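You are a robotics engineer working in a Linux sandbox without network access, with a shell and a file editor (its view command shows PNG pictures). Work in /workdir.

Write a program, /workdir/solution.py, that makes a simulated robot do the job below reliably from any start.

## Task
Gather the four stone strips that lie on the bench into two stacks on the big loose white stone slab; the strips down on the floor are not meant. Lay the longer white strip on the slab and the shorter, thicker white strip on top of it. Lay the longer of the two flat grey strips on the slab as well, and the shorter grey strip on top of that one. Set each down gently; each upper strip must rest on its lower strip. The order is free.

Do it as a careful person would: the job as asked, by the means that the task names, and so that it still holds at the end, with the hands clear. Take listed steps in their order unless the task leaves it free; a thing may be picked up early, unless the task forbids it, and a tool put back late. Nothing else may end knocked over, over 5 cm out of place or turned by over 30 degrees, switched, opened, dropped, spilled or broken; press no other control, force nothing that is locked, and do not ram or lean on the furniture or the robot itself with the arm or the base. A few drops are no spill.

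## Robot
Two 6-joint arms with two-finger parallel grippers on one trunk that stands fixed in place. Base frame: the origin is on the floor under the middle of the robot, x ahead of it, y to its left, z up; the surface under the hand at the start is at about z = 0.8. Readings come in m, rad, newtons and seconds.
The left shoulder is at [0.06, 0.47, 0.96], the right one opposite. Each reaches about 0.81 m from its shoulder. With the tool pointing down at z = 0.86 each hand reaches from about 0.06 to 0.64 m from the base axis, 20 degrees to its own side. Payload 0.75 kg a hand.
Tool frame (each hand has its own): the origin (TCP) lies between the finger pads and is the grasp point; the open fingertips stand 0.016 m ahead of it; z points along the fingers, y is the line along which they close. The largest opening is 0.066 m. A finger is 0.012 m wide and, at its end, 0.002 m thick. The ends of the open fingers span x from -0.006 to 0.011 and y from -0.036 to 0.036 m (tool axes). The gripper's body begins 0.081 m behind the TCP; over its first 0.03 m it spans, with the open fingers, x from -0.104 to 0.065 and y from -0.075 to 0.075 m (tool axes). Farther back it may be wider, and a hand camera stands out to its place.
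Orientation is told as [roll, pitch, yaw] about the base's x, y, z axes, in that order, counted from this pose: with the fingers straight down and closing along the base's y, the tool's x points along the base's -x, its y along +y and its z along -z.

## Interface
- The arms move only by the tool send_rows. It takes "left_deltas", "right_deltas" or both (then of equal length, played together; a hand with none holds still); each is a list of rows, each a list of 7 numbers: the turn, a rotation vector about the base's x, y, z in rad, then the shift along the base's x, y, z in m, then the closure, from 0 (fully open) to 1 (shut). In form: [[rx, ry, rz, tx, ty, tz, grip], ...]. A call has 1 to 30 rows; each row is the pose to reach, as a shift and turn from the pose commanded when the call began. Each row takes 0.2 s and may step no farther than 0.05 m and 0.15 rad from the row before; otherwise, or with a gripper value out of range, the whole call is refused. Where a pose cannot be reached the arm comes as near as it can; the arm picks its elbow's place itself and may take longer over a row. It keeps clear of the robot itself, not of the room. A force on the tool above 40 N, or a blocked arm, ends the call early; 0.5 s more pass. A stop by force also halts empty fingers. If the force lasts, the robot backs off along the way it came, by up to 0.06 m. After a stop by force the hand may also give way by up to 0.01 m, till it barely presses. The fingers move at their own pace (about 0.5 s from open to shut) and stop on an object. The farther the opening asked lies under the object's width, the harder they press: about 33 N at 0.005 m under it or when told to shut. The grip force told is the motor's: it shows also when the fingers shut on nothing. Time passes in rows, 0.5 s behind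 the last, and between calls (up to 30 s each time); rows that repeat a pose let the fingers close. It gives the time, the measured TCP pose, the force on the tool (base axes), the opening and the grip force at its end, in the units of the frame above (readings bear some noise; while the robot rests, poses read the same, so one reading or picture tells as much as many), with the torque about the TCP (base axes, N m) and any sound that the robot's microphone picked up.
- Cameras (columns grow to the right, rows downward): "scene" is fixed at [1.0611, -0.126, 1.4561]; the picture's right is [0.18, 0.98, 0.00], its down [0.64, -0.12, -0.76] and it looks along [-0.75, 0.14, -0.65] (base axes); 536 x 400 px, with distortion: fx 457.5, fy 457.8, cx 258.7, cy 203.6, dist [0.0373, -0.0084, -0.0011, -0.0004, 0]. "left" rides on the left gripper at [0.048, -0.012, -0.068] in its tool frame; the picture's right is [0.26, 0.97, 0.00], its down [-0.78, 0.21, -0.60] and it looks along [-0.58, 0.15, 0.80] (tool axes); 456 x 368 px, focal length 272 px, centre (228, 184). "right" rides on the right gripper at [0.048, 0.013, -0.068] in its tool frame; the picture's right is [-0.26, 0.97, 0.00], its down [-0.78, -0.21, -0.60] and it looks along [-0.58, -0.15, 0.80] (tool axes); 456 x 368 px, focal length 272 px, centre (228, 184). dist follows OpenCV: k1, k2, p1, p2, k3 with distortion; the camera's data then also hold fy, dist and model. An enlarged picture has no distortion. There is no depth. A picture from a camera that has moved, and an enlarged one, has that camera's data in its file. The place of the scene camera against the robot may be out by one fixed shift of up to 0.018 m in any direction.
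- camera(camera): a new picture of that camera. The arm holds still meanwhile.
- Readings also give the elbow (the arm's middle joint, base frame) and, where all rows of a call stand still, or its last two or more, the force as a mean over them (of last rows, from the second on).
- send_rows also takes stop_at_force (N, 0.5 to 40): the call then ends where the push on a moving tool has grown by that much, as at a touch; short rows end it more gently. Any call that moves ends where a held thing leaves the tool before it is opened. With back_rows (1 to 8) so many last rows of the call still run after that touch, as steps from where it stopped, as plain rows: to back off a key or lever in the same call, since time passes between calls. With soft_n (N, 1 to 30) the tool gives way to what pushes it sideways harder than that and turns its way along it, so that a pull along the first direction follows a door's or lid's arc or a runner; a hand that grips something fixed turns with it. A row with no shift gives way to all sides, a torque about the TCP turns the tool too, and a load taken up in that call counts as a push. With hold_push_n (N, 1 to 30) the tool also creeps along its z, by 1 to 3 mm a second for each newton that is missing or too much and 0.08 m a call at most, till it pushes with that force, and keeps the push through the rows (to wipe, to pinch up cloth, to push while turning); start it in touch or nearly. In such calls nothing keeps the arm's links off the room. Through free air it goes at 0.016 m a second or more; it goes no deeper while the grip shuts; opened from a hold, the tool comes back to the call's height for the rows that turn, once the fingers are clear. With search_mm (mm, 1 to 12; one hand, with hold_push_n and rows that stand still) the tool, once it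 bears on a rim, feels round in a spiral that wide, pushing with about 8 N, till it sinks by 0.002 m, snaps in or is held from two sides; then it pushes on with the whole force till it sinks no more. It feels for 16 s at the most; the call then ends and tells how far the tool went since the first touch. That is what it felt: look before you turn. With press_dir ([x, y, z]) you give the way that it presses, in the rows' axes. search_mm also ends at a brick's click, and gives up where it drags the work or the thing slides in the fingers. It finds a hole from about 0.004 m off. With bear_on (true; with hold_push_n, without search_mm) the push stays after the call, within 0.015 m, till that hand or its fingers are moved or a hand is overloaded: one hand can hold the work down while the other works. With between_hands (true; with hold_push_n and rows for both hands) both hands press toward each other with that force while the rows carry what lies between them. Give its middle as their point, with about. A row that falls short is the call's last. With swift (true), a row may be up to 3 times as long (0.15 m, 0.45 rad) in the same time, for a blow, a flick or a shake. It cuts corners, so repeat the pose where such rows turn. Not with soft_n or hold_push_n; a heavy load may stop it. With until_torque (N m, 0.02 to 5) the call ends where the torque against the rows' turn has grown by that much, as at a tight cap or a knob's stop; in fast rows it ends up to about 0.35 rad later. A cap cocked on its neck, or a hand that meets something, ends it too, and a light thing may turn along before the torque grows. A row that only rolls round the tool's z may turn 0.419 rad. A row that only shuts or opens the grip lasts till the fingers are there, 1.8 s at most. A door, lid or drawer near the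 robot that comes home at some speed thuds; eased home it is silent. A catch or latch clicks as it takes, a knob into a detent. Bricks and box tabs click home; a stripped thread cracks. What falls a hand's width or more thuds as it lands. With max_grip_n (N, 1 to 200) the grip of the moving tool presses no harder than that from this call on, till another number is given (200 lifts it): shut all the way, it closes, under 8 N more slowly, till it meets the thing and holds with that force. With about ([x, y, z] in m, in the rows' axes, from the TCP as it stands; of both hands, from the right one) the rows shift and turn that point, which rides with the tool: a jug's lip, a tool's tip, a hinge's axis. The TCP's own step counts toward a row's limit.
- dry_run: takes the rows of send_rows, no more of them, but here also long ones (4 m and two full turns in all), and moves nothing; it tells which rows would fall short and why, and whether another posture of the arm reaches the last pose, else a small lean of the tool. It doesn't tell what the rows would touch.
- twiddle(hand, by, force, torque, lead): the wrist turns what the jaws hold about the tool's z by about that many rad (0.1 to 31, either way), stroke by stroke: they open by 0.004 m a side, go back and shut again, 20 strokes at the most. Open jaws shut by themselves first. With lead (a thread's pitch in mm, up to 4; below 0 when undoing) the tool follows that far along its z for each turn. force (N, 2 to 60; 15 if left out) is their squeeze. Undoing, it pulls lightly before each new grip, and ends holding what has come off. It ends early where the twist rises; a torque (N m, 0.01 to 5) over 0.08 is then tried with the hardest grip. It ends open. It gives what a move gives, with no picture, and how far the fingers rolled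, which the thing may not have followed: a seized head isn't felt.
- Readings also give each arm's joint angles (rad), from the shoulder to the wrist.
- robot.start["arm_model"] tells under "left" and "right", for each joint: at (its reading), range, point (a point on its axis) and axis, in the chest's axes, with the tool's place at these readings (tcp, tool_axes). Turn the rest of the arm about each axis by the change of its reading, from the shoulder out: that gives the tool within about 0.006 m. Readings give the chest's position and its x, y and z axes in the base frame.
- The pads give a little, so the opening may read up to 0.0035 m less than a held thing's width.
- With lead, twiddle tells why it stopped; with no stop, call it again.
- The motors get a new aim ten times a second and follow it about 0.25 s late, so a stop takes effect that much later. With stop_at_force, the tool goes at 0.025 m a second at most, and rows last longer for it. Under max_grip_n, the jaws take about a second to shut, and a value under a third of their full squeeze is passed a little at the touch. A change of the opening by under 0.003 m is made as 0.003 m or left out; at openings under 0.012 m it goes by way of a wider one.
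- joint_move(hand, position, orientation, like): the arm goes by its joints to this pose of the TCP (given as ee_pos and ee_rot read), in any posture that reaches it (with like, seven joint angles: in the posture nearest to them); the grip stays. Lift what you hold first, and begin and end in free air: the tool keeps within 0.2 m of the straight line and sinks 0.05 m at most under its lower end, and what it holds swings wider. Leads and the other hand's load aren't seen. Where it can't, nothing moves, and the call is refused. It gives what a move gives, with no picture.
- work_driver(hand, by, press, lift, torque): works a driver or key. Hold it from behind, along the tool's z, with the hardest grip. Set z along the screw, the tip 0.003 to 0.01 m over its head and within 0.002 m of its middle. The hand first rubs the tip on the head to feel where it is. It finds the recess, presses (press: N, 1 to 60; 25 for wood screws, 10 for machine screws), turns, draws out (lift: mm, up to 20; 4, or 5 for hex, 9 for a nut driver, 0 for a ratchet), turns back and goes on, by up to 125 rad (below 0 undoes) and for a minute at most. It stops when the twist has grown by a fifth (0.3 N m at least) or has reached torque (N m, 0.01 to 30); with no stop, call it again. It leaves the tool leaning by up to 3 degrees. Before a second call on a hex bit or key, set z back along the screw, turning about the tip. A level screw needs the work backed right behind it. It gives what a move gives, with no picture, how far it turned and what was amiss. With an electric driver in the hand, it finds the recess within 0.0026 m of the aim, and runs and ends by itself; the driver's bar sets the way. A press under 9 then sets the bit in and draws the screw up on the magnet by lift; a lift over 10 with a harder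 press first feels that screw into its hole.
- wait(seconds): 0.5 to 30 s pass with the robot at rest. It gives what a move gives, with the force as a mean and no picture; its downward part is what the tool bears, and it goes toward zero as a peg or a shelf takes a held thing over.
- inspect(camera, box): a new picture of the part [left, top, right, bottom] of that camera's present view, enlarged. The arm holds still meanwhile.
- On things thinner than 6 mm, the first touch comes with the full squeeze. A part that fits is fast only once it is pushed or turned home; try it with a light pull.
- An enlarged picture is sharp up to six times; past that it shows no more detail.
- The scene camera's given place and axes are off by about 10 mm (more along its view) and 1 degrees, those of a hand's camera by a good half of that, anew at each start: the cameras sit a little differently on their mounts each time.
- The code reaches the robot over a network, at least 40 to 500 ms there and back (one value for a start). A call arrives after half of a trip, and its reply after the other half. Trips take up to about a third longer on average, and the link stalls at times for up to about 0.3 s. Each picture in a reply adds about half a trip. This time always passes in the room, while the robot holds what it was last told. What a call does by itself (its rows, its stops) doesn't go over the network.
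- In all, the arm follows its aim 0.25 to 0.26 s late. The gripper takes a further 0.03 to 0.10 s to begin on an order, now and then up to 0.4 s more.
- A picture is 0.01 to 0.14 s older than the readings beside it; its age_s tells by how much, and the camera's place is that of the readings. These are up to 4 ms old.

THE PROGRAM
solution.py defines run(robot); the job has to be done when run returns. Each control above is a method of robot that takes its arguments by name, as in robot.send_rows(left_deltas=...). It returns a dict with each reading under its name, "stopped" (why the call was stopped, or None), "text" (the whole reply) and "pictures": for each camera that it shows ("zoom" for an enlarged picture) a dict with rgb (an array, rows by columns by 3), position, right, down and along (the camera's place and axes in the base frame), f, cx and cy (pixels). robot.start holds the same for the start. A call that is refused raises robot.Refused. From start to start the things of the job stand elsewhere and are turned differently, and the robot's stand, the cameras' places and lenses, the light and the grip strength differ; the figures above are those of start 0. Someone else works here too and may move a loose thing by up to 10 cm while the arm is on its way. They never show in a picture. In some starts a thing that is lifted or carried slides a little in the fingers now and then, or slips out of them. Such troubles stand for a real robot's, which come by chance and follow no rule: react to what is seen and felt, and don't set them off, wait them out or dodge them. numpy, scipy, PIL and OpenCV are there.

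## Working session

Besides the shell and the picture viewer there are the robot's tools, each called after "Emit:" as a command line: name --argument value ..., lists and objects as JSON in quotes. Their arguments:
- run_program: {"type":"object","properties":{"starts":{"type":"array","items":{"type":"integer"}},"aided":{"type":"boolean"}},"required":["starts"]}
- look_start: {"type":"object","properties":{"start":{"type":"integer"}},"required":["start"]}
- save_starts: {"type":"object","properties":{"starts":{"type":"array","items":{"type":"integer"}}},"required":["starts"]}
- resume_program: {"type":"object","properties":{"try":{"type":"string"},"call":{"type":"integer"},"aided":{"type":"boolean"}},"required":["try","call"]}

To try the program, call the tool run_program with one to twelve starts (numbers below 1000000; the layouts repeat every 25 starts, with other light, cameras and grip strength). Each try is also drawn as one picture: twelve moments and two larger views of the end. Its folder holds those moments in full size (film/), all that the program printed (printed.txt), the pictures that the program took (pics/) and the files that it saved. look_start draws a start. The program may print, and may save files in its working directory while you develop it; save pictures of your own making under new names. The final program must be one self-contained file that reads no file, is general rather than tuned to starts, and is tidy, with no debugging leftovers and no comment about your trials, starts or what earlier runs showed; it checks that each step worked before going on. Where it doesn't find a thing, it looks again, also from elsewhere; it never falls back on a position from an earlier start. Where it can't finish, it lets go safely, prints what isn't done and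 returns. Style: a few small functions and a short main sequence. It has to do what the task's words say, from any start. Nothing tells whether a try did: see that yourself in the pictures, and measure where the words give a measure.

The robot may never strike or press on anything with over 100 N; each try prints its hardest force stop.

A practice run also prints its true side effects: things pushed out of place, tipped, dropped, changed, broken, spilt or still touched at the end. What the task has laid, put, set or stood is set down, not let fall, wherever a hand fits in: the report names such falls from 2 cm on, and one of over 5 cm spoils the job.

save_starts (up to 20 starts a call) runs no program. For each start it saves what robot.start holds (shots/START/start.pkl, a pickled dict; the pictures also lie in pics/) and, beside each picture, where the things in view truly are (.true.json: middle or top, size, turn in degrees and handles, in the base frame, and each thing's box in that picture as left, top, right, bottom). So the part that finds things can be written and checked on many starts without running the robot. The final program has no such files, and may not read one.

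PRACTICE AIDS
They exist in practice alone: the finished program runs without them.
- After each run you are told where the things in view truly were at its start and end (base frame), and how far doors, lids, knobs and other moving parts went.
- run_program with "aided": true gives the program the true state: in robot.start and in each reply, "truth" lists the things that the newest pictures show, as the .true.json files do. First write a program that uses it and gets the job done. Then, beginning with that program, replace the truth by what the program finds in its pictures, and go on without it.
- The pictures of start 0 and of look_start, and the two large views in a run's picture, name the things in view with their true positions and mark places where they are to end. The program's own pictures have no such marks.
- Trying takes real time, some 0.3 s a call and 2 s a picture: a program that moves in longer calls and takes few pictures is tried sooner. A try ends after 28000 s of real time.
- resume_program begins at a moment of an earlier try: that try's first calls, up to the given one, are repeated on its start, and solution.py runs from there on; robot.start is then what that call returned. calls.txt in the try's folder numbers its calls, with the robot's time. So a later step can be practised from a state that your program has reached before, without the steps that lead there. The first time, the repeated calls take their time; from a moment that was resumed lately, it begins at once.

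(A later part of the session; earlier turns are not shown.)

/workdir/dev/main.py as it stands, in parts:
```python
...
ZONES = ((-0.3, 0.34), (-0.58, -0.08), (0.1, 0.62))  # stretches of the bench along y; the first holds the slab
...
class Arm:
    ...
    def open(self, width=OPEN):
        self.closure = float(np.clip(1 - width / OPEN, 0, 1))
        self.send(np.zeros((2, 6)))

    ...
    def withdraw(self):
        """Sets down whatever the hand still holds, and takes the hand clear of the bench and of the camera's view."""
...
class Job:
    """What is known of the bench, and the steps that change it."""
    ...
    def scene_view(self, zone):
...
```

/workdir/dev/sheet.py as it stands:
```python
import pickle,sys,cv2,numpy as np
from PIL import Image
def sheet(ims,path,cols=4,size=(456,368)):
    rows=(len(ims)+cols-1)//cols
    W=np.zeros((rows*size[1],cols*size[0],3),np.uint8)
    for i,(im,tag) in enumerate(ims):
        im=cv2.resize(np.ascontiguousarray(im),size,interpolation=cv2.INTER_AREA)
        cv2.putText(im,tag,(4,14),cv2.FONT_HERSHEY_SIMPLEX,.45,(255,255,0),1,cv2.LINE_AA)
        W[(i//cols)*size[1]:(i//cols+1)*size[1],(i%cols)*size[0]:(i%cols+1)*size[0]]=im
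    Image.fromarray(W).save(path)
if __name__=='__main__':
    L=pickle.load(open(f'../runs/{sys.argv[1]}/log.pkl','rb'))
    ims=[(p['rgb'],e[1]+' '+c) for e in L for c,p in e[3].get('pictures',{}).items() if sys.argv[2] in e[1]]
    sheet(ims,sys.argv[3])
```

View /tmp/a.png

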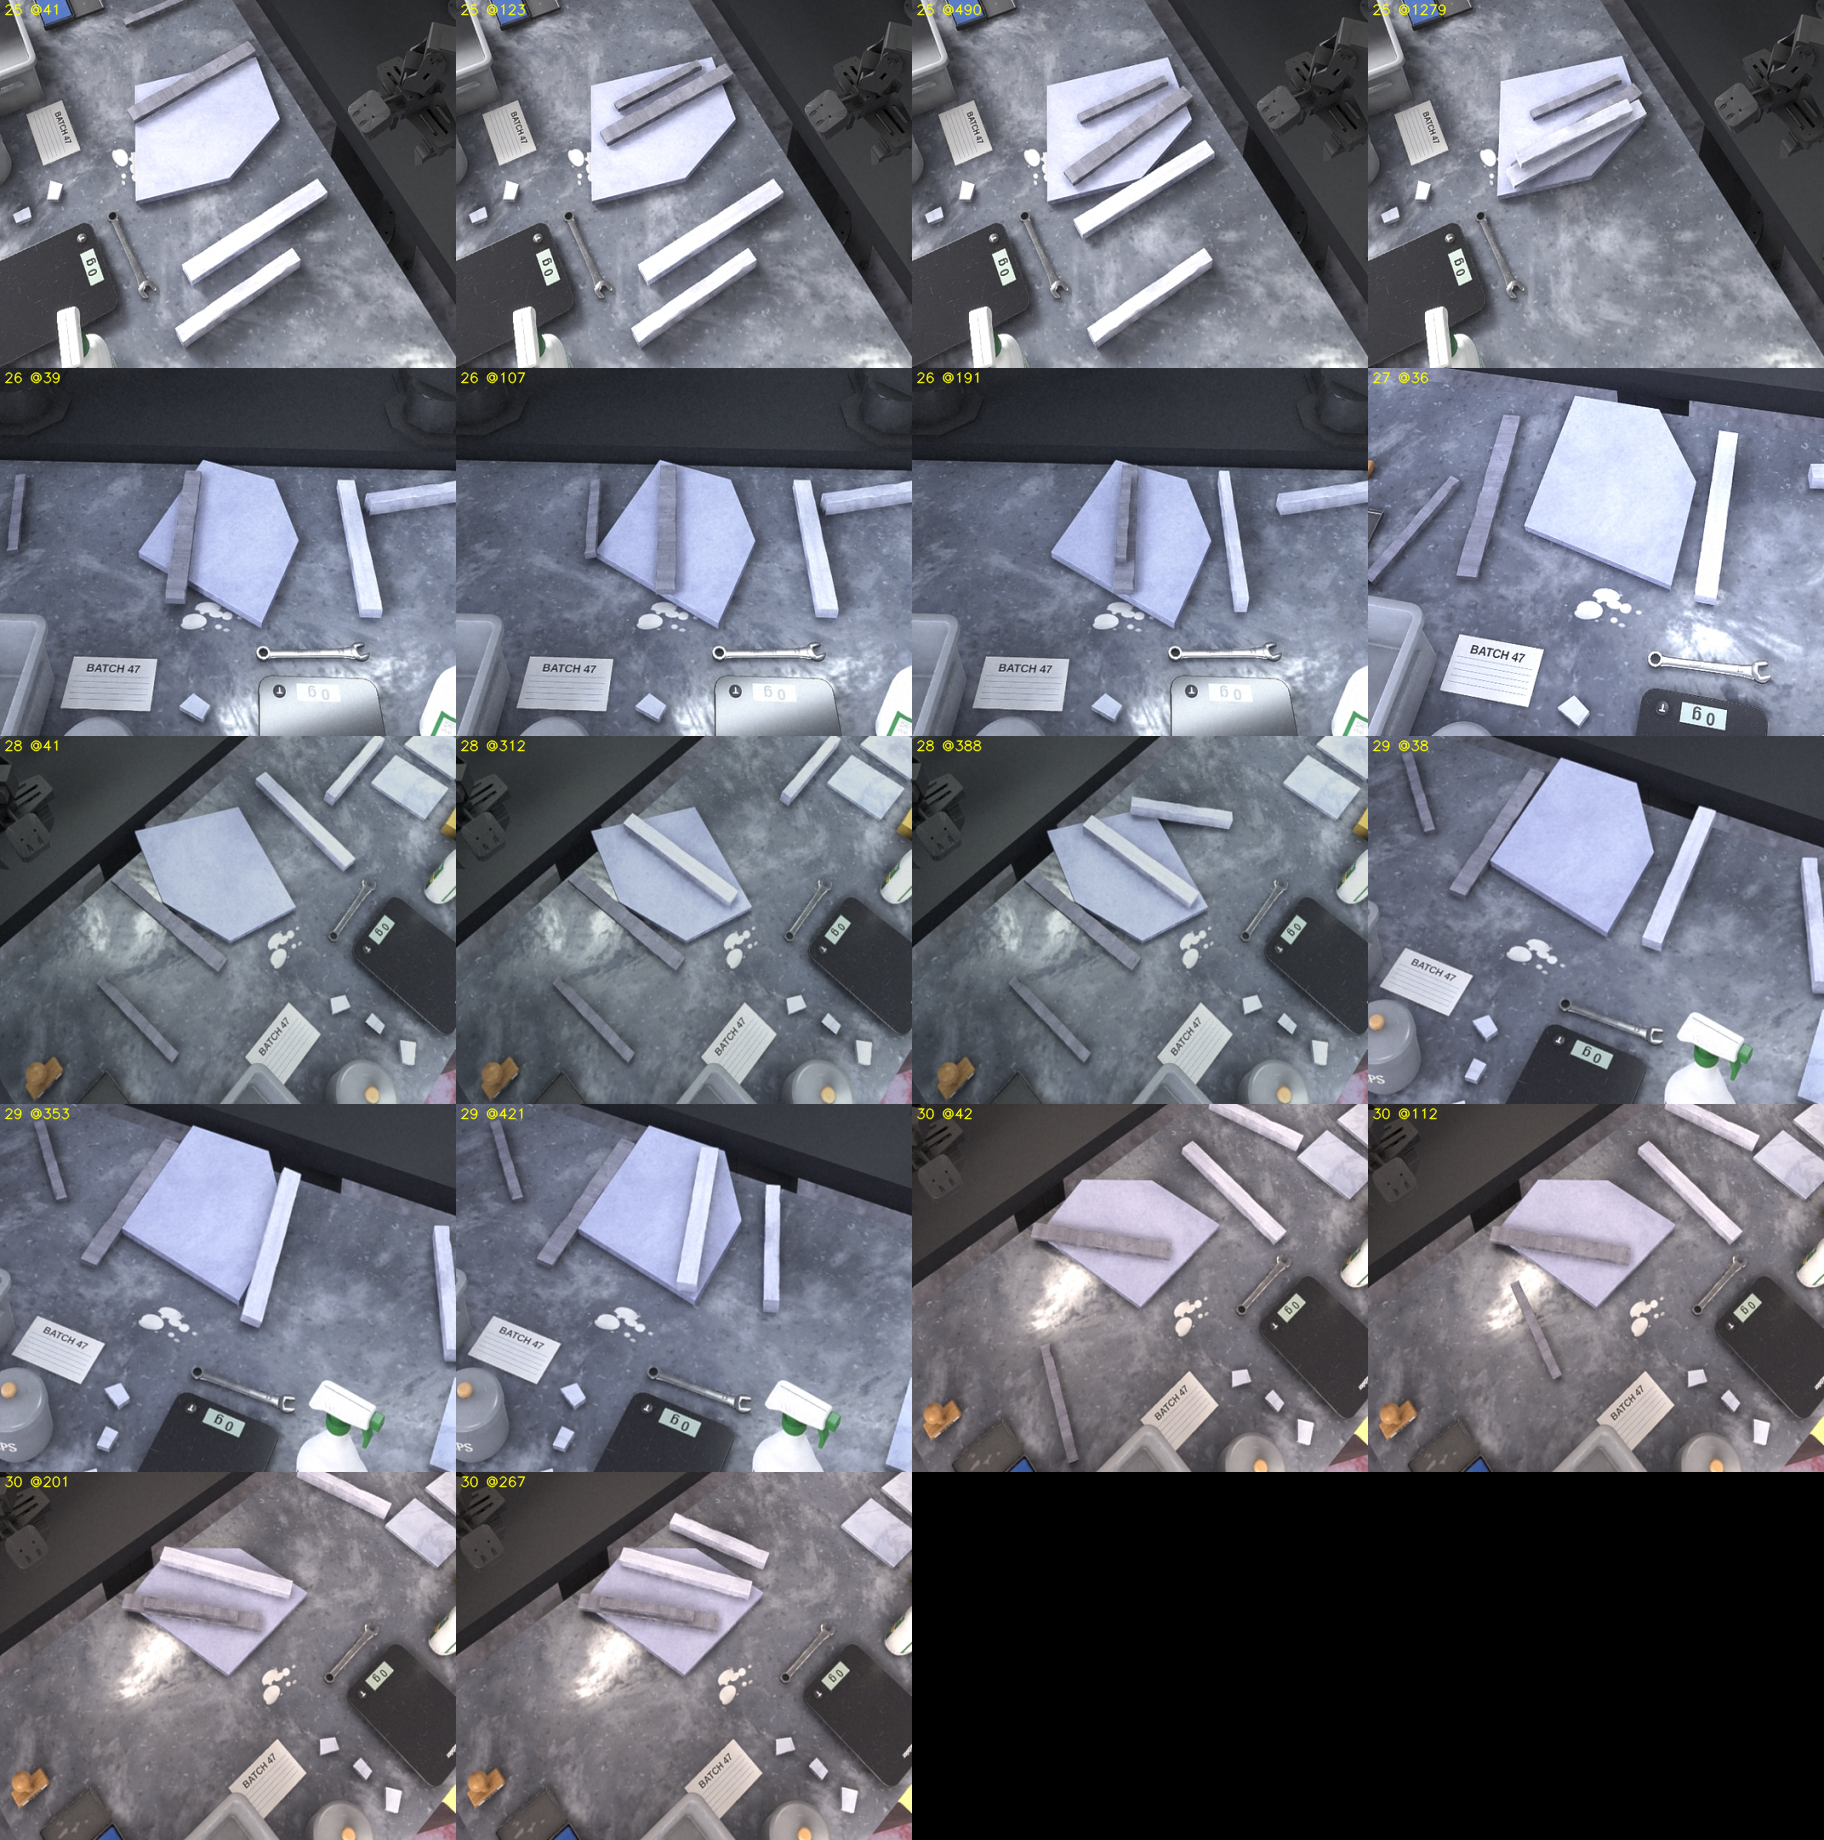

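```bash
cd /workdir/dev; head -62 ../runs/011_start27/log.txt | cut -c1-200; python show.py 011_start27 0 1 2 3 4 5 6 7 8 9 10 11 12
```

```text
  1 left withdraw.go                  tip [0.2297 0.3005 1.0356] yaw 0.1 err [-6. -9.  2.] [-0.3  0.5  5.6] F [ 8.9 -7.6  5.8] w 0.0661 
  4 right withdraw.go                  tip [ 0.2299 -0.3007  1.0373] yaw 0.1 err [10. -9.  1.] [-0.1 -0.7  7.3] F [5.7 8.8 3.4] w 0.0661 
9 SURVEY {'slab': [0.52], 'long white': [0.54, 0.06, 0.52], 'short white': [0.16, 0.07, 0.46], 'long grey': [0.16, 0.07, 0.17], 'short grey': [0.18, 0.09, 0.2]} checked set()
      slab         [0.3842 0.0013 0.8   ] -182.2 truth [0.401, 0.015, 0.807] 177.0 tilt 0
      long white   [0.4543 0.2501 0.8   ] -2.1 truth [0.477, 0.264, 0.81] 177.0 tilt 0
      short white  [0.2951 0.4331 0.8   ] -79.4 truth [0.322, 0.449, 0.815] -81.0 tilt 0
      long grey    [0.4968 0.2421 0.8   ] -2.3 truth [0.452, -0.193, 0.806] 5.0 tilt 0
      short grey   [0.6523 0.1955 0.8   ] -88.6 truth [0.537, -0.294, 0.806] 160.0 tilt 0
=== PICK long grey
 10 left pick.overview.go             tip [0.3239 0.2508 0.9137] yaw -2.2 err [ 5. 11.  2.] [-2.5  1.9 -1.3] F [-10.4   8.   -1.4] w 0.0661 
   fit#13 pick.overview.locate ['long grey'] [0.474 0.27  0.8  ] yaw -1.9 score 0.52/1.00 tilt [1.6 1. ] 0.2s
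 14 left pick.hover.go                tip [0.4691 0.2723 0.8338] yaw -2.0 err [-2.  9. -2.] [-4.9  2.3 -3.2] F [-16.3   7.7   0.5] w 0.058 
 15 left pick.hover.go                tip [0.4748 0.2702 0.8363] yaw -2.0 err [ 2. -0. -2.] [ 0.8  0.3 -0.7] F [-12.    7.2   1.6] w 0.058 
   fit#14 pick.hover.locate ['long grey'] [0.4799 0.2684 0.8   ] yaw -1.8 score 0.32/0.63 tilt [1.4 0.1] 0.2s
   CHANGE long grey 0.0 call 18
 19 left pick.feel_down               tip [0.4818 0.2685 0.8258] yaw -1.7 err [-2. -3.  2.] [ 2.   0.1 -0.6] F [-16.2   6.8   2.4] w 0.058 
 20 left pick.feel_down               tip [0.4805 0.2672 0.8147] yaw -1.8 err [-2. -5.  1.] [ 0.6 -1.2 -1.1] F [ 4.8 -1.9  4.9] w 0.058 
 21 left pick.feel_down               tip [0.4801 0.2675 0.8069] yaw -2.2 err [-2. -2. -6.] [ 0.2 -0.9 -1.9] F [-0.9  0.7  4.8] w 0.058 
 22 left pick.feel_down               tip [0.4807 0.2675 0.8025] yaw -2.0 err [-2. -4. -3.] [ 0.8 -0.9 -1.4] F [ 4.2 -3.1  5.4] w 0.058 
 23 left pick.feel_down               tip [0.4807 0.2675 0.8006] yaw -2.0 err [-5. -4. -3.] [ 0.8 -0.9  1.1] F [ 6.1 -3.2 12.1] w 0.0577 
    grip Grip(name='long grey', lean=np.float64(0.0), hang=np.float64(0.0004883280298125792)) offset [-0.0228  0.0279  0.    ] mount [ 0.0005 -0.0042  0.0067]
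      TRUTH long white [0.477, 0.266, 0.852] 176.0 tilt 2 [0.838, 0.865]
 26 left carry.g.go                   tip [0.4802 0.2695 0.8418] yaw -2.3 err [13. 21. -9.] [ 0.3  1.1 -8.7] F [ -1.1   0.  -14.1] w 0.0339 
      TRUTH long white [0.48, 0.264, 0.864] 177.0 tilt 1 [0.853, 0.875]
 27 left carry.g.go                   tip [0.4832 0.2682 0.8543] yaw -1.9 err [ 1. -4. -1.] [ 3.3 -0.2  3.8] F [18.9 -8.6 -9.4] w 0.0339 
      TRUTH long white [0.453, 0.225, 0.862] 177.0 tilt 1 [0.85, 0.873]
 28 left carry.g.go                   tip [0.4569 0.2303 0.8517] yaw -1.8 err [ 5. -7.  0.] [0.8 0.2 1.2] F [ 20.7 -11.3  -9.1] w 0.0339 
      TRUTH long white [0.428, 0.185, 0.865] 179.0 tilt 1 [0.854, 0.877]
 29 left carry.g.go                   tip [0.4316 0.1912 0.8554] yaw 0.7 err [ 2. -7.  4.] [-0.7 -0.6  4.9] F [-15.5  12.6  -5.8] w 0.0339 
Setback: TEST DROP of long grey at step 2 of 5
      TRUTH long white [0.428, 0.185, 0.81] 179.0 tilt 0 [0.8, 0.82]
Setback: the long grey strip slipped out of the fingers.
 33 left withdraw.rise                tip [0.4336 0.1886 0.9197] yaw 0.7 err [-4. -9. -0.] [ 1.7 -1.1  3. ] F [-1.1  1.1 -9.5] w 0.02 
 35 left withdraw.go                  tip [0.2332 0.2973 1.041 ] yaw 0.0 err [-14. -23.  -0.] [ 3.2 -2.7 11. ] F [ 9.8 -7.8  5.2] w 0.0661 
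 39 left survey.search.go             tip [0.2481 0.0508 1.0418] yaw -0.1 err [24.  4. -2.] [-1.9  0.8 -8.2] F [ -8.7  20.2 -11. ] w 0.0661 
 42 left survey.search.go             tip [0.2489 0.1989 1.0524] yaw -0.1 err [ 0.  3. -2.] [-1.1 -1.1  2.4] F [  9.4 -12.6   7.3] w 0.0661 
 45 left survey.search.go             tip [0.2484 0.3501 1.0541] yaw -0.4 err [-12.  -3.  -7.] [-1.6  0.1  4.1] F [ 9.6 -7.3  6.2] w 0.0661 
 48 left survey.search.go             tip [0.2467 0.4996 1.0531] yaw -0.1 err [-7. -4. -2.] [-3.3 -0.4  3.1] F [-1.4 -0.1  6.1] w 0.0661 
 51 left survey.search.withdraw.go    tip [0.231  0.3026 1.0283] yaw 0.1 err [14. -2.  2.] [ 1.   2.6 -1.7] F [-7.6  8.9 -6.5] w 0.0661 
 52 right survey.search.go             tip [ 0.2493 -0.0509  1.0445] yaw -0.1 err [-16.   4.  -2.] [-0.7 -0.9 -5.5] F [ -7.2 -17.   -9.4] w 0.0661 
 55 right survey.search.go             tip [ 0.2505 -0.2     1.0528] yaw -0.1 err [ 3.  2. -2.] [ 0.5 -0.   2.8] F [ 7.3 12.2  5.4] w 0.0661 
 58 right survey.search.go             tip [ 0.2493 -0.3503  1.0537] yaw -0.1 err [11. -2. -2.] [-0.7 -0.3  3.7] F [8.4 5.6 4.3] w 0.0661 
 61 right survey.search.go             tip [ 0.2479 -0.4997  1.0526] yaw 0.2 err [ 7. -2.  4.] [-2.1  0.3  2.6] F [-2.5  0.4  3.2] w 0.0661 
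 64 right survey.search.withdraw.go    tip [ 0.232  -0.3018  1.0295] yaw -0.1 err [-16.   0.  -2.] [ 2.  -1.8 -0.5] F [-6.  -7.1 -5.4] w 0.0661 
64 SURVEY {'slab': [0.52], 'long white': [0.54, 0.07, 0.55], 'short white': [0.07, 0.08, 0.47], 'long grey': [0.07, 0.08, 0.15], 'short grey': [0.23, 0.09, 0.24], 'long grey@': [0.15, 0.33, 0.29, 0.3,
      slab         [0.3842 0.0013 0.8   ] 177.8 truth [0.401, 0.015, 0.807] 177.0 tilt 0
      long white   [0.4068 0.1703 0.8   ] 0.5 truth [0.428, 0.185, 0.81] 179.0 tilt 0
      short white  [0.2951 0.4331 0.8   ] -79.5 truth [0.322, 0.449, 0.815] -81.0 tilt 0
      short grey   [0.6525 0.1896 0.8   ] -87.6 truth [0.537, -0.294, 0.806] 160.0 tilt 0
      long grey    [ 0.4779 -0.2396  0.8   ] 4.9 truth [0.452, -0.193, 0.806] 5.0 tilt 0
=== PICK long grey
 65 left pick.overview.go             tip [ 0.2352 -0.0912  0.9186] yaw 2.3 err [ 32. 106. -30.] [ -3.5 139.2  22.8] F [-2.1 15.4 -0.6] w 0.0661 
 66 left pick.overview.go             tip [ 0.2352 -0.0917  0.9189] yaw 2.4 err [ 30. 105. -29.] [ -3.5 138.8  23.1] F [-1.2 12.4  0.6] w 0.0661 
 67 left pick.overview.go             tip [ 0.2349 -0.0921  0.9176] yaw 2.3 err [ 31. 105. -31.] [ -3.8 138.4  21.8] F [-1.9 12.4 -0.4] w 0.0661 
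   fit#36 pick.overview.locate ['long grey'] [ 0.449  -0.1745  0.8   ] yaw 4.1 score 0.17/0.49 tilt [-0.4  3.4] 0.2s
 71 left pick.hover.go                tip [ 0.2384 -0.0917  0.9183] yaw 2.8 err [ 16. 275.  -6.] [-214.8   82.5   81.3] F [-1.7  2.1  4.1] w 0.058 
 72 left pick.hover.go                tip [ 0.2411 -0.0919  0.9176] yaw 3.0 err [ 14. 273.  -3.] [-212.1   82.3   80.6] F [-0.9  1.5  3.8] w 0.058 
 73 left pick.hover.go                tip [ 0.2431 -0.0922  0.9164] yaw 3.0 err [ 13. 270.  -4.] [-210.1   81.9   79.4] F [-1.7  2.4  4.8] w 0.058 
   fit#37 pick.hover.locate ['long grey'] [ 0.45   -0.1736  0.8   ] yaw 5.4 score 0.12/0.31 tilt [-0.1  3.3] 0.2s
   CHANGE long grey 0.0 call 76
 77 left pick.feel_down.move.move     tip [ 0.2489 -0.093   0.9154] yaw 3.2 err [-4. 60. -6.] [-47.1  19.4   1.8] F [-0.8  1.7  4.5] w 0.058 
 78 left pick.feel_down.move.move.move tip [ 0.2523 -0.0938  0.9153] yaw 3.3 err [-7. 58. -7.] [-46.5  19.    2. ] F [-1.   0.3  0.5] w 0.058 
13
```

View /tmp/a.png

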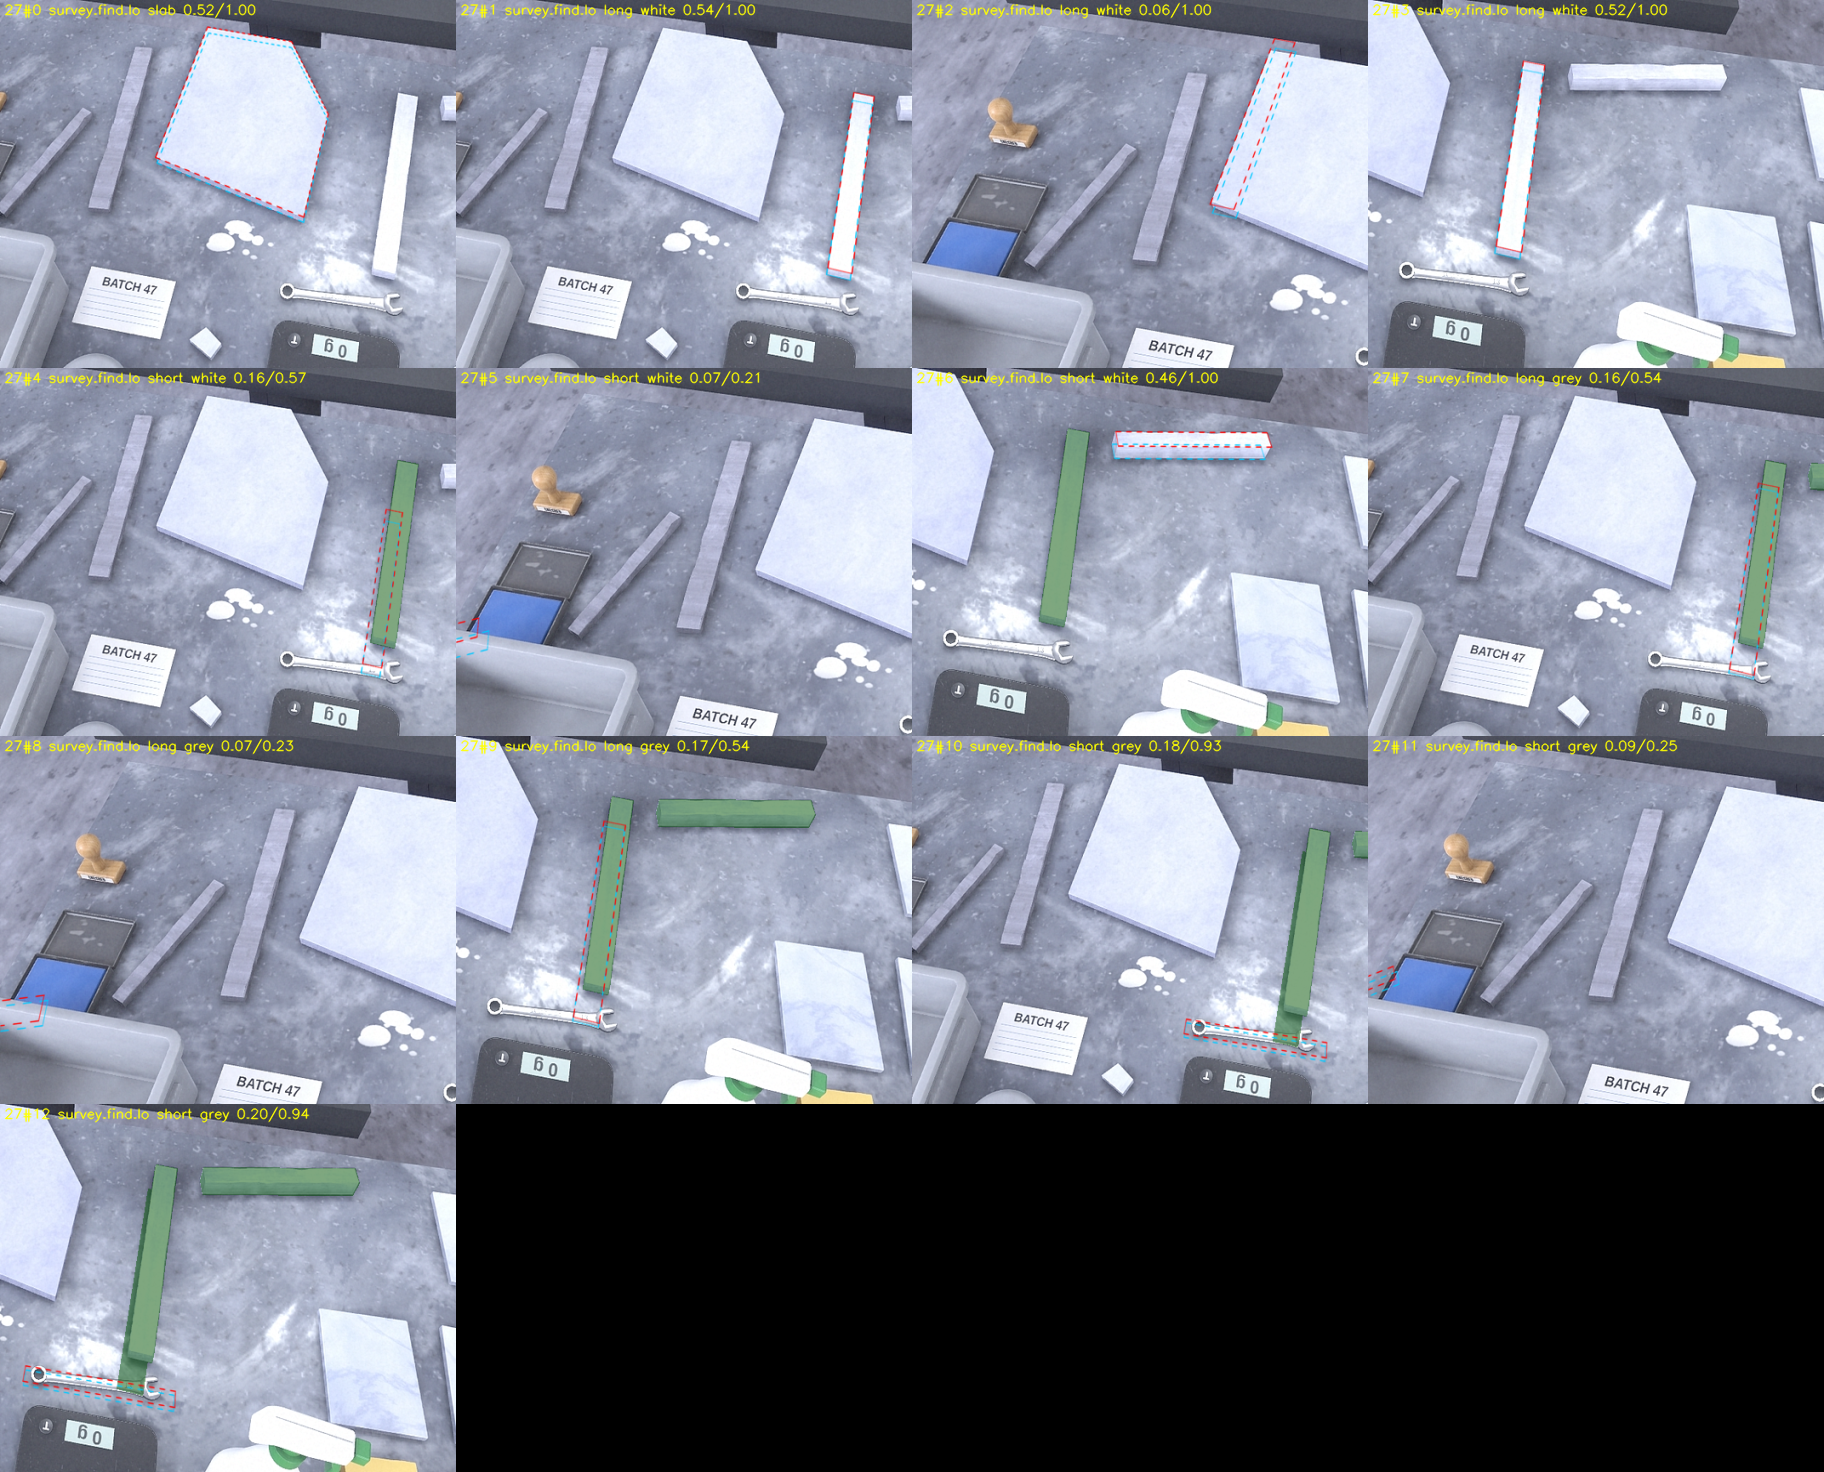

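```bash
cd /workdir/dev; cat > collect.py <<'E'

# ---- practice only: collects the first survey's pictures
import pickle
def run(robot):
    out=[]
    class R:
        start=robot.start; Refused=robot.Refused
        def __getattr__(s,n):
            def f(**kw):
                r=getattr(robot,n)(**kw); out.append((n,kw,r)); return r
            return f
    job=Job(R())
    for arm in job.arms: arm.withdraw()
    views=[job.scene_view(z) for z in ZONES]
    pickle.dump((robot.start,out),open('survey.pkl','wb'))
E
cat main.py collect.py > ../solution.py
```

```text
(no output)
```

Emit:
run_program --starts '[27,31,32,33,34,35,36,37,38,39,40,41]' --aided true

```text
start 27: the program ran to its end; ended at 6 s after 5 calls; force stops 0; side effects: none; picture: runs/012_start27/film.png
truly, at the start (base frame, m): stone strip middle [0.477, 0.264, 0.81], turned 177.0 degrees; white stone slab middle [0.401, 0.015, 0.807], turned 177.0 degrees; stone strip middle [0.322, 0.449, 0.815], turned -81.0 degrees; broken stone strip middle [0.452, -0.193, 0.806], turned 5.0 degrees; broken stone strip middle [0.537, -0.294, 0.806], turned 160.0 degrees; spanner middle [0.665, 0.2, 0.804], turned 94.0 degrees; rubber stamp middle [0.45, -0.44, 0.839], turned 90.0 degrees; bench scale tare button middle [0.734, 0.145, 0.819], slid to -0.0 (shut 0.0, open 0.002); batch card middle [0.72, -0.1, 0.801], turned 90.0 degrees
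truly, at the end (base frame, m): stone strip middle [0.477, 0.264, 0.81], turned 177.0 degrees; white stone slab middle [0.401, 0.015, 0.807], turned 177.0 degrees; stone strip middle [0.322, 0.449, 0.815], turned -81.0 degrees; broken stone strip middle [0.452, -0.193, 0.806], turned 5.0 degrees; broken stone strip middle [0.537, -0.294, 0.806], turned 160.0 degrees; rubber stamp middle [0.45, -0.44, 0.839], turned 90.0 degrees
truly, parts that move: bench scale tare button slides from 0 (shut) to 2 (open) mm: -0 at the start, -0 to -0 on the way, -0 at the end

start 31: the program ran to its end; ended at 7 s after 5 calls; force stops 0; side effects: none; picture: runs/012_start31/film.png
truly, at the start (base frame, m): stone strip middle [0.415, 0.336, 0.81], turned -6.0 degrees; white stone slab middle [0.441, 0.057, 0.807], turned 11.0 degrees; stone strip middle [0.381, 0.414, 0.815], turned 172.0 degrees; broken stone strip middle [0.413, -0.212, 0.806], turned 2.0 degrees; broken stone strip middle [0.45, -0.26, 0.806], turned -180.0 degrees; spanner middle [0.665, 0.2, 0.804], turned 94.0 degrees; rubber stamp middle [0.45, -0.44, 0.839], turned 90.0 degrees; bench scale tare button middle [0.734, 0.145, 0.819], slid to -0.0 (shut 0.0, open 0.002); batch card middle [0.72, -0.1, 0.801], turned 90.0 degrees; ink pad middle [0.59, -0.41, 0.808], turned 90.0 degrees
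truly, at the end (base frame, m): stone strip middle [0.415, 0.336, 0.81], turned -6.0 degrees; white stone slab middle [0.441, 0.057, 0.807], turned 11.0 degrees; stone strip middle [0.381, 0.414, 0.815], turned 172.0 degrees; broken stone strip middle [0.413, -0.212, 0.806], turned 2.0 degrees; broken stone strip middle [0.45, -0.26, 0.806], turned -180.0 degrees; rubber stamp middle [0.45, -0.44, 0.839], turned 90.0 degrees
truly, parts that move: bench scale tare button slides from 0 (shut) to 2 (open) mm: -0 at the start, -0 to -0 on the way, -0 at the end

start 32: the program ran to its end; ended at 6 s after 5 calls; force stops 0; side effects: none; picture: runs/012_start32/film.png
truly, at the start (base frame, m): stone strip middle [0.382, 0.296, 0.81], turned -174.0 degrees; white stone slab middle [0.356, 0.064, 0.807], turned 81.0 degrees; stone strip middle [0.343, 0.475, 0.815], turned -148.0 degrees; broken stone strip middle [0.499, -0.172, 0.806], turned -10.0 degrees; broken stone strip middle [0.361, -0.363, 0.806], turned -60.0 degrees; spanner middle [0.665, 0.2, 0.804], turned 94.0 degrees; batch card middle [0.72, -0.1, 0.801], turned 90.0 degrees; rubber stamp middle [0.45, -0.44, 0.839], turned 90.0 degrees; finished tile middle [0.59, 0.56, 0.805], turned 91.0 degrees; spray bottle middle [0.78, 0.39, 0.935], turned -100.0 degrees; bench scale tare button middle [0.734, 0.145, 0.819], slid to -0.0 (shut 0.0, open 0.002)
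truly, at the end (base frame, m): stone strip middle [0.382, 0.296, 0.81], turned -174.0 degrees; white stone slab middle [0.356, 0.064, 0.807], turned 81.0 degrees; stone strip middle [0.343, 0.475, 0.815], turned -148.0 degrees; broken stone strip middle [0.499, -0.172, 0.806], turned -10.0 degrees; broken stone strip middle [0.361, -0.363, 0.806], turned -60.0 degrees; rubber stamp middle [0.45, -0.44, 0.839], turned 90.0 degrees
truly, parts that move: bench scale tare button slides from 0 (shut) to 2 (open) mm: -0 at the start, -0 to -0 on the way, -0 at the end

start 33: the program ran to its end; ended at 8 s after 5 calls; force stops 0; side effects: none; picture: runs/012_start33/film.png
truly, at the start (base frame, m): stone strip middle [0.492, 0.25, 0.81], turned 174.0 degrees; white stone slab middle [0.421, 0.04, 0.807], turned 7.0 degrees; stone strip middle [0.531, 0.345, 0.815], turned -15.0 degrees; broken stone strip middle [0.489, -0.192, 0.806], turned 9.0 degrees; broken stone strip middle [0.391, -0.343, 0.806], turned -41.0 degrees; spanner middle [0.715, 0.15, 0.804], turned 94.0 degrees
truly, at the end (base frame, m): stone strip middle [0.492, 0.25, 0.81], turned 174.0 degrees; white stone slab middle [0.421, 0.04, 0.807], turned 7.0 degrees; stone strip middle [0.531, 0.345, 0.815], turned -15.0 degrees; broken stone strip middle [0.489, -0.192, 0.806], turned 9.0 degrees; broken stone strip middle [0.391, -0.343, 0.806], turned -41.0 degrees; rubber stamp middle [0.5, -0.49, 0.839], turned 90.0 degrees

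start 34: the program ran to its end; ended at 7 s after 5 calls; force stops 0; side effects: none; picture: runs/012_start34/film.png
truly, at the start (base frame, m): stone strip middle [0.492, 0.289, 0.81], turned -177.0 degrees; white stone slab middle [0.388, 0.038, 0.807], turned 88.0 degrees; stone strip middle [0.413, 0.45, 0.815], turned 86.0 degrees; broken stone strip middle [0.53, -0.178, 0.806], turned -2.0 degrees; broken stone strip middle [0.339, -0.259, 0.806], turned -14.0 degrees; batch card middle [0.72, -0.15, 0.801], turned 90.0 degrees; spanner middle [0.665, 0.15, 0.804], turned 94.0 degrees; marble offcut middle [0.751, -0.023, 0.805], turned 64.0 degrees; bench scale tare button middle [0.734, 0.095, 0.819], slid to -0.0 (shut 0.0, open 0.002)
truly, at the end (base frame, m): stone strip middle [0.492, 0.289, 0.81], turned -177.0 degrees; white stone slab middle [0.388, 0.038, 0.807], turned 88.0 degrees; stone strip middle [0.413, 0.45, 0.815], turned 86.0 degrees; broken stone strip middle [0.53, -0.178, 0.806], turned -2.0 degrees; broken stone strip middle [0.339, -0.259, 0.806], turned -14.0 degrees; rubber stamp middle [0.45, -0.49, 0.839], turned 90.0 degrees
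truly, parts that move: bench scale tare button slides from 0 (shut) to 2 (open) mm: -0 at the start, -0 to -0 on the way, -0 at the end

start 35: the program ran to its end; ended at 7 s after 5 calls; force stops 0; side effects: none; picture: runs/012_start35/film.png
truly, at the start (base frame, m): stone strip middle [0.503, 0.229, 0.81], turned -2.0 degrees; white stone slab middle [0.45, 0.017, 0.807], turned 5.0 degrees; stone strip middle [0.403, 0.349, 0.815], turned 161.0 degrees; broken stone strip middle [0.532, -0.216, 0.806], turned -170.0 degrees; broken stone strip middle [0.435, -0.305, 0.806], turned 166.0 degrees; spanner middle [0.715, 0.15, 0.804], turned 94.0 degrees; bench scale tare button middle [0.784, 0.095, 0.819], slid to -0.0 (shut 0.0, open 0.002)
truly, at the end (base frame, m): stone strip middle [0.503, 0.229, 0.81], turned -2.0 degrees; white stone slab middle [0.45, 0.017, 0.807], turned 5.0 degrees; stone strip middle [0.403, 0.349, 0.815], turned 161.0 degrees; broken stone strip middle [0.532, -0.216, 0.806], turned -170.0 degrees; broken stone strip middle [0.435, -0.305, 0.806], turned 166.0 degrees; rubber stamp middle [0.5, -0.49, 0.839], turned 90.0 degrees
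truly, parts that move: bench scale tare button slides from 0 (shut) to 2 (open) mm: -0 at the start, -0 to -0 on the way, -0 at the end

start 36: the program ran to its end; ended at 5 s after 5 calls; force stops 0; side effects: none; picture: runs/012_start36/film.png
truly, at the start (base frame, m): stone strip middle [0.4, 0.25, 0.81], turned 180.0 degrees; white stone slab middle [0.404, -0.061, 0.807], turned 179.0 degrees; stone strip middle [0.303, 0.428, 0.815], turned -73.0 degrees; broken stone strip middle [0.363, -0.263, 0.806], turned 5.0 degrees; broken stone strip middle [0.331, -0.418, 0.806], turned -107.0 degrees; rubber stamp middle [0.4, -0.49, 0.839], turned 90.0 degrees
truly, at the end (base frame, m): stone strip middle [0.4, 0.25, 0.81], turned 180.0 degrees; white stone slab middle [0.404, -0.061, 0.807], turned 179.0 degrees; stone strip middle [0.303, 0.428, 0.815], turned -73.0 degrees; broken stone strip middle [0.363, -0.263, 0.806], turned 5.0 degrees; broken stone strip middle [0.331, -0.418, 0.806], turned -107.0 degrees; rubber stamp middle [0.4, -0.49, 0.839], turned 90.0 degrees; ink pad middle [0.54, -0.46, 0.808], turned 90.0 degrees

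start 37: the program ran to its end; ended at 6 s after 5 calls; force stops 0; side effects: none; picture: runs/012_start37/film.png
truly, at the start (base frame, m): stone strip middle [0.393, 0.185, 0.81], turned 1.0 degrees; white stone slab middle [0.391, -0.02, 0.807], turned -7.0 degrees; stone strip middle [0.517, 0.335, 0.815], turned 174.0 degrees; broken stone strip middle [0.377, -0.227, 0.806], turned -168.0 degrees; broken stone strip middle [0.358, -0.343, 0.806], turned -17.0 degrees; spanner middle [0.665, 0.15, 0.804], turned 94.0 degrees; bench scale tare button middle [0.734, 0.095, 0.819], slid to -0.0 (shut 0.0, open 0.002); rubber stamp middle [0.45, -0.49, 0.839], turned 90.0 degrees; marble offcut middle [0.751, -0.023, 0.805], turned 64.0 degrees; spray bottle middle [0.78, 0.34, 0.935], turned -100.0 degrees; finished tile middle [0.59, 0.51, 0.805], turned 91.0 degrees
truly, at the end (base frame, m): stone strip middle [0.393, 0.185, 0.81], turned 1.0 degrees; white stone slab middle [0.391, -0.02, 0.807], turned -7.0 degrees; stone strip middle [0.517, 0.335, 0.815], turned 174.0 degrees; broken stone strip middle [0.377, -0.227, 0.806], turned -168.0 degrees; broken stone strip middle [0.358, -0.343, 0.806], turned -17.0 degrees; rubber stamp middle [0.45, -0.49, 0.839], turned 90.0 degrees
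truly, parts that move: bench scale tare button slides from 0 (shut) to 2 (open) mm: -0 at the start, -0 to -0 on the way, -0 at the end

start 38: the program ran to its end; ended at 6 s after 5 calls; force stops 0; side effects: none; picture: runs/012_start38/film.png
truly, at the start (base frame, m): stone strip middle [0.356, 0.327, 0.81], turned 175.0 degrees; white stone slab middle [0.375, 0.102, 0.807], turned -10.0 degrees; stone strip middle [0.412, 0.441, 0.815], turned 12.0 degrees; broken stone strip middle [0.434, -0.182, 0.806], turned -167.0 degrees; broken stone strip middle [0.321, -0.289, 0.806], turned -160.0 degrees; spanner middle [0.615, 0.2, 0.804], turned 94.0 degrees; spray bottle middle [0.73, 0.39, 0.935], turned -100.0 degrees; finished tile middle [0.54, 0.56, 0.805], turned 91.0 degrees; bench scale tare button middle [0.684, 0.145, 0.819], slid to -0.0 (shut 0.0, open 0.002); wax block middle [0.68, 0.55, 0.815], turned 94.0 degrees; bench scale middle [0.77, 0.2, 0.809], turned -90.0 degrees; batch card middle [0.67, -0.1, 0.801], turned 90.0 degrees; felt buffing block middle [0.75, 0.55, 0.818], turned 84.0 degrees; rubber stamp middle [0.4, -0.44, 0.839], turned 90.0 degrees; marble offcut middle [0.701, 0.027, 0.805], turned 64.0 degrees; scored tile middle [0.54, 0.72, 0.805], turned 87.0 degrees
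truly, at the end (base frame, m): stone strip middle [0.356, 0.327, 0.81], turned 175.0 degrees; white stone slab middle [0.375, 0.102, 0.807], turned -10.0 degrees; stone strip middle [0.412, 0.441, 0.815], turned 12.0 degrees; broken stone strip middle [0.434, -0.182, 0.806], turned -167.0 degrees; broken stone strip middle [0.321, -0.289, 0.806], turned -160.0 degrees; rubber stamp middle [0.4, -0.44, 0.839], turned 90.0 degrees; ink pad middle [0.54, -0.41, 0.808], turned 90.0 degrees
truly, parts that move: bench scale tare button slides from 0 (shut) to 2 (open) mm: -0 at the start, -0 to -0 on the way, -0 at the end

start 39: the program ran to its end; ended at 6 s after 5 calls; force stops 0; side effects: none; picture: runs/012_start39/film.png
truly, at the start (base frame, m): stone strip middle [0.447, 0.231, 0.81], turned 173.0 degrees; white stone slab middle [0.394, -0.061, 0.807], turned 1.0 degrees; stone strip middle [0.368, 0.324, 0.815], turned 165.0 degrees; broken stone strip middle [0.393, -0.272, 0.806], turned 4.0 degrees; broken stone strip middle [0.382, -0.426, 0.806], turned -146.0 degrees; spanner middle [0.665, 0.1, 0.804], turned 94.0 degrees; bench scale tare button middle [0.734, 0.045, 0.819], slid to -0.0 (shut 0.0, open 0.002); finished tile middle [0.59, 0.46, 0.805], turned 91.0 degrees; spray bottle middle [0.78, 0.29, 0.935], turned -100.0 degrees; spray bottle trigger middle [0.786, 0.326, 1.025], turned to -0.0 degrees (shut 0.0, open 20.0)
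truly, at the end (base frame, m): stone strip middle [0.447, 0.231, 0.81], turned 173.0 degrees; white stone slab middle [0.394, -0.061, 0.807], turned 1.0 degrees; stone strip middle [0.368, 0.324, 0.815], turned 165.0 degrees; broken stone strip middle [0.393, -0.272, 0.806], turned 4.0 degrees; broken stone strip middle [0.382, -0.426, 0.806], turned -146.0 degrees; rubber stamp middle [0.45, -0.54, 0.839], turned 90.0 degrees
truly, parts that move: bench scale tare button slides from 0 (shut) to 2 (open) mm: -0 at the start, -0 to -0 on the way, -0 at the end; spray bottle trigger turns from 0 (shut) to 20 (open) degrees: -0 at the start, -0 to -0 on the way, -0 at the end

start 40: the program ran to its end; ended at 5 s after 5 calls; force stops 0; side effects: none; picture: runs/012_start40/film.png
truly, at the start (base frame, m): stone strip middle [0.389, 0.321, 0.81], turned -166.0 degrees; white stone slab middle [0.432, 0.117, 0.807], turned 178.0 degrees; stone strip middle [0.457, 0.414, 0.815], turned 179.0 degrees; broken stone strip middle [0.402, -0.174, 0.806], turned -5.0 degrees; broken stone strip middle [0.358, -0.297, 0.806], turned -176.0 degrees; spanner middle [0.665, 0.2, 0.804], turned 94.0 degrees; rubber stamp middle [0.45, -0.44, 0.839], turned 90.0 degrees; batch card middle [0.72, -0.1, 0.801], turned 90.0 degrees
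truly, at the end (base frame, m): stone strip middle [0.389, 0.321, 0.81], turned -166.0 degrees; white stone slab middle [0.432, 0.117, 0.807], turned 178.0 degrees; stone strip middle [0.457, 0.414, 0.815], turned 179.0 degrees; broken stone strip middle [0.402, -0.174, 0.806], turned -5.0 degrees; broken stone strip middle [0.358, -0.297, 0.806], turned -176.0 degrees; rubber stamp middle [0.45, -0.44, 0.839], turned 90.0 degrees

start 41: the program ran to its end; ended at 7 s after 5 calls; force stops 0; side effects: none; picture: runs/012_start41/film.png
truly, at the start (base frame, m): stone strip middle [0.52, 0.292, 0.81], turned -4.0 degrees; white stone slab middle [0.496, 0.08, 0.807], turned -14.0 degrees; stone strip middle [0.408, 0.442, 0.815], turned -43.0 degrees; broken stone strip middle [0.58, -0.161, 0.806], turned 2.0 degrees; broken stone strip middle [0.428, -0.309, 0.806], turned -80.0 degrees; spanner middle [0.715, 0.2, 0.804], turned 94.0 degrees; rubber stamp middle [0.5, -0.44, 0.839], turned 90.0 degrees
truly, at the end (base frame, m): stone strip middle [0.52, 0.292, 0.81], turned -4.0 degrees; white stone slab middle [0.496, 0.08, 0.807], turned -14.0 degrees; stone strip middle [0.408, 0.442, 0.815], turned -43.0 degrees; broken stone strip middle [0.58, -0.161, 0.806], turned 2.0 degrees; broken stone strip middle [0.428, -0.309, 0.806], turned -80.0 degrees; rubber stamp middle [0.5, -0.44, 0.839], turned 90.0 degrees
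```

```bash
ls /workdir/runs/012_start27
```

```text
calls.txt
film
film.png
pics
printed.txt
solution.py
survey.pkl
```

Emit:
save_starts --starts '[50,51,52,53,54,55,56,57,58,59,60,61,62,63,64,65,66,67,68,69]'

```text
shots/50: start.pkl, pics/000_scene.true.json, pics/000_right.true.json, pics/000_left.true.json
shots/51: start.pkl, pics/000_scene.true.json, pics/000_right.true.json, pics/000_left.true.json
shots/52: start.pkl, pics/000_scene.true.json, pics/000_right.true.json, pics/000_left.true.json
shots/53: start.pkl, pics/000_scene.true.json, pics/000_right.true.json, pics/000_left.true.json
shots/54: start.pkl, pics/000_scene.true.json, pics/000_right.true.json, pics/000_left.true.json
shots/55: start.pkl, pics/000_scene.true.json, pics/000_right.true.json, pics/000_left.true.json
shots/56: start.pkl, pics/000_scene.true.json, pics/000_right.true.json, pics/000_left.true.json
shots/57: start.pkl, pics/000_scene.true.json, pics/000_right.true.json, pics/000_left.true.json
shots/58: start.pkl, pics/000_scene.true.json, pics/000_right.true.json, pics/000_left.true.json
shots/59: start.pkl, pics/000_scene.true.json, pics/000_right.true.json, pics/000_left.true.json
shots/60: start.pkl, pics/000_scene.true.json, pics/000_right.true.json, pics/000_left.true.json
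shots/61: start.pkl, pics/000_scene.true.json, pics/000_right.true.json, pics/000_left.true.json
shots/62: start.pkl, pics/000_scene.true.json, pics/000_right.true.json, pics/000_left.true.json
shots/63: start.pkl, pics/000_scene.true.json, pics/000_right.true.json, pics/000_left.true.json
shots/64: start.pkl, pics/000_scene.true.json, pics/000_right.true.json, pics/000_left.true.json
shots/65: start.pkl, pics/000_scene.true.json, pics/000_right.true.json, pics/000_left.true.json
shots/66: start.pkl, pics/000_scene.true.json, pics/000_right.true.json, pics/000_left.true.json
shots/67: start.pkl, pics/000_scene.true.json, pics/000_right.true.json, pics/000_left.true.json
shots/68: start.pkl, pics/000_scene.true.json, pics/000_right.true.json, pics/000_left.true.json
shots/69: start.pkl, pics/000_scene.true.json, pics/000_right.true.json, pics/000_left.true.json
```

Emit:
save_starts --starts '[75,76,77,78,79,80,81,82,83,84,85,86,87,88,89,90,91,92,93,94]'

```text
shots/75: start.pkl, pics/000_scene.true.json, pics/000_right.true.json, pics/000_left.true.json
shots/76: start.pkl, pics/000_scene.true.json, pics/000_right.true.json, pics/000_left.true.json
shots/77: start.pkl, pics/000_scene.true.json, pics/000_right.true.json, pics/000_left.true.json
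shots/78: start.pkl, pics/000_scene.true.json, pics/000_right.true.json, pics/000_left.true.json
shots/79: start.pkl, pics/000_scene.true.json, pics/000_right.true.json, pics/000_left.true.json
shots/80: start.pkl, pics/000_scene.true.json, pics/000_right.true.json, pics/000_left.true.json
shots/81: start.pkl, pics/000_scene.true.json, pics/000_right.true.json, pics/000_left.true.json
shots/82: start.pkl, pics/000_scene.true.json, pics/000_right.true.json, pics/000_left.true.json
shots/83: start.pkl, pics/000_scene.true.json, pics/000_right.true.json, pics/000_left.true.json
shots/84: start.pkl, pics/000_scene.true.json, pics/000_right.true.json, pics/000_left.true.json
shots/85: start.pkl, pics/000_scene.true.json, pics/000_right.true.json, pics/000_left.true.json
shots/86: start.pkl, pics/000_scene.true.json, pics/000_right.true.json, pics/000_left.true.json
shots/87: start.pkl, pics/000_scene.true.json, pics/000_right.true.json, pics/000_left.true.json
shots/88: start.pkl, pics/000_scene.true.json, pics/000_right.true.json, pics/000_left.true.json
shots/89: start.pkl, pics/000_scene.true.json, pics/000_right.true.json, pics/000_left.true.json
shots/90: start.pkl, pics/000_scene.true.json, pics/000_right.true.json, pics/000_left.true.json
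shots/91: start.pkl, pics/000_scene.true.json, pics/000_right.true.json, pics/000_left.true.json
shots/92: start.pkl, pics/000_scene.true.json, pics/000_right.true.json, pics/000_left.true.json
shots/93: start.pkl, pics/000_scene.true.json, pics/000_right.true.json, pics/000_left.true.json
shots/94: start.pkl, pics/000_scene.true.json, pics/000_right.true.json, pics/000_left.true.json
```

Emit:
save_starts --starts '[100,101,102,103,104,105,106,107,108,109,110,111,112,113,114,115,116,117,118,119]'

```text
shots/100: start.pkl, pics/000_scene.true.json, pics/000_right.true.json, pics/000_left.true.json
shots/101: start.pkl, pics/000_scene.true.json, pics/000_right.true.json, pics/000_left.true.json
shots/102: start.pkl, pics/000_scene.true.json, pics/000_right.true.json, pics/000_left.true.json
shots/103: start.pkl, pics/000_scene.true.json, pics/000_right.true.json, pics/000_left.true.json
shots/104: start.pkl, pics/000_scene.true.json, pics/000_right.true.json, pics/000_left.true.json
shots/105: start.pkl, pics/000_scene.true.json, pics/000_right.true.json, pics/000_left.true.json
shots/106: start.pkl, pics/000_scene.true.json, pics/000_right.true.json, pics/000_left.true.json
shots/107: start.pkl, pics/000_scene.true.json, pics/000_right.true.json, pics/000_left.true.json
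shots/108: start.pkl, pics/000_scene.true.json, pics/000_right.true.json, pics/000_left.true.json
shots/109: start.pkl, pics/000_scene.true.json, pics/000_right.true.json, pics/000_left.true.json
shots/110: start.pkl, pics/000_scene.true.json, pics/000_right.true.json, pics/000_left.true.json
shots/111: start.pkl, pics/000_scene.true.json, pics/000_right.true.json, pics/000_left.true.json
shots/112: start.pkl, pics/000_scene.true.json, pics/000_right.true.json, pics/000_left.true.json
shots/113: start.pkl, pics/000_scene.true.json, pics/000_right.true.json, pics/000_left.true.json
shots/114: start.pkl, pics/000_scene.true.json, pics/000_right.true.json, pics/000_left.true.json
shots/115: start.pkl, pics/000_scene.true.json, pics/000_right.true.json, pics/000_left.true.json
shots/116: start.pkl, pics/000_scene.true.json, pics/000_right.true.json, pics/000_left.true.json
shots/117: start.pkl, pics/000_scene.true.json, pics/000_right.true.json, pics/000_left.true.json
shots/118: start.pkl, pics/000_scene.true.json, pics/000_right.true.json, pics/000_left.true.json
shots/119: start.pkl, pics/000_scene.true.json, pics/000_right.true.json, pics/000_left.true.json
```

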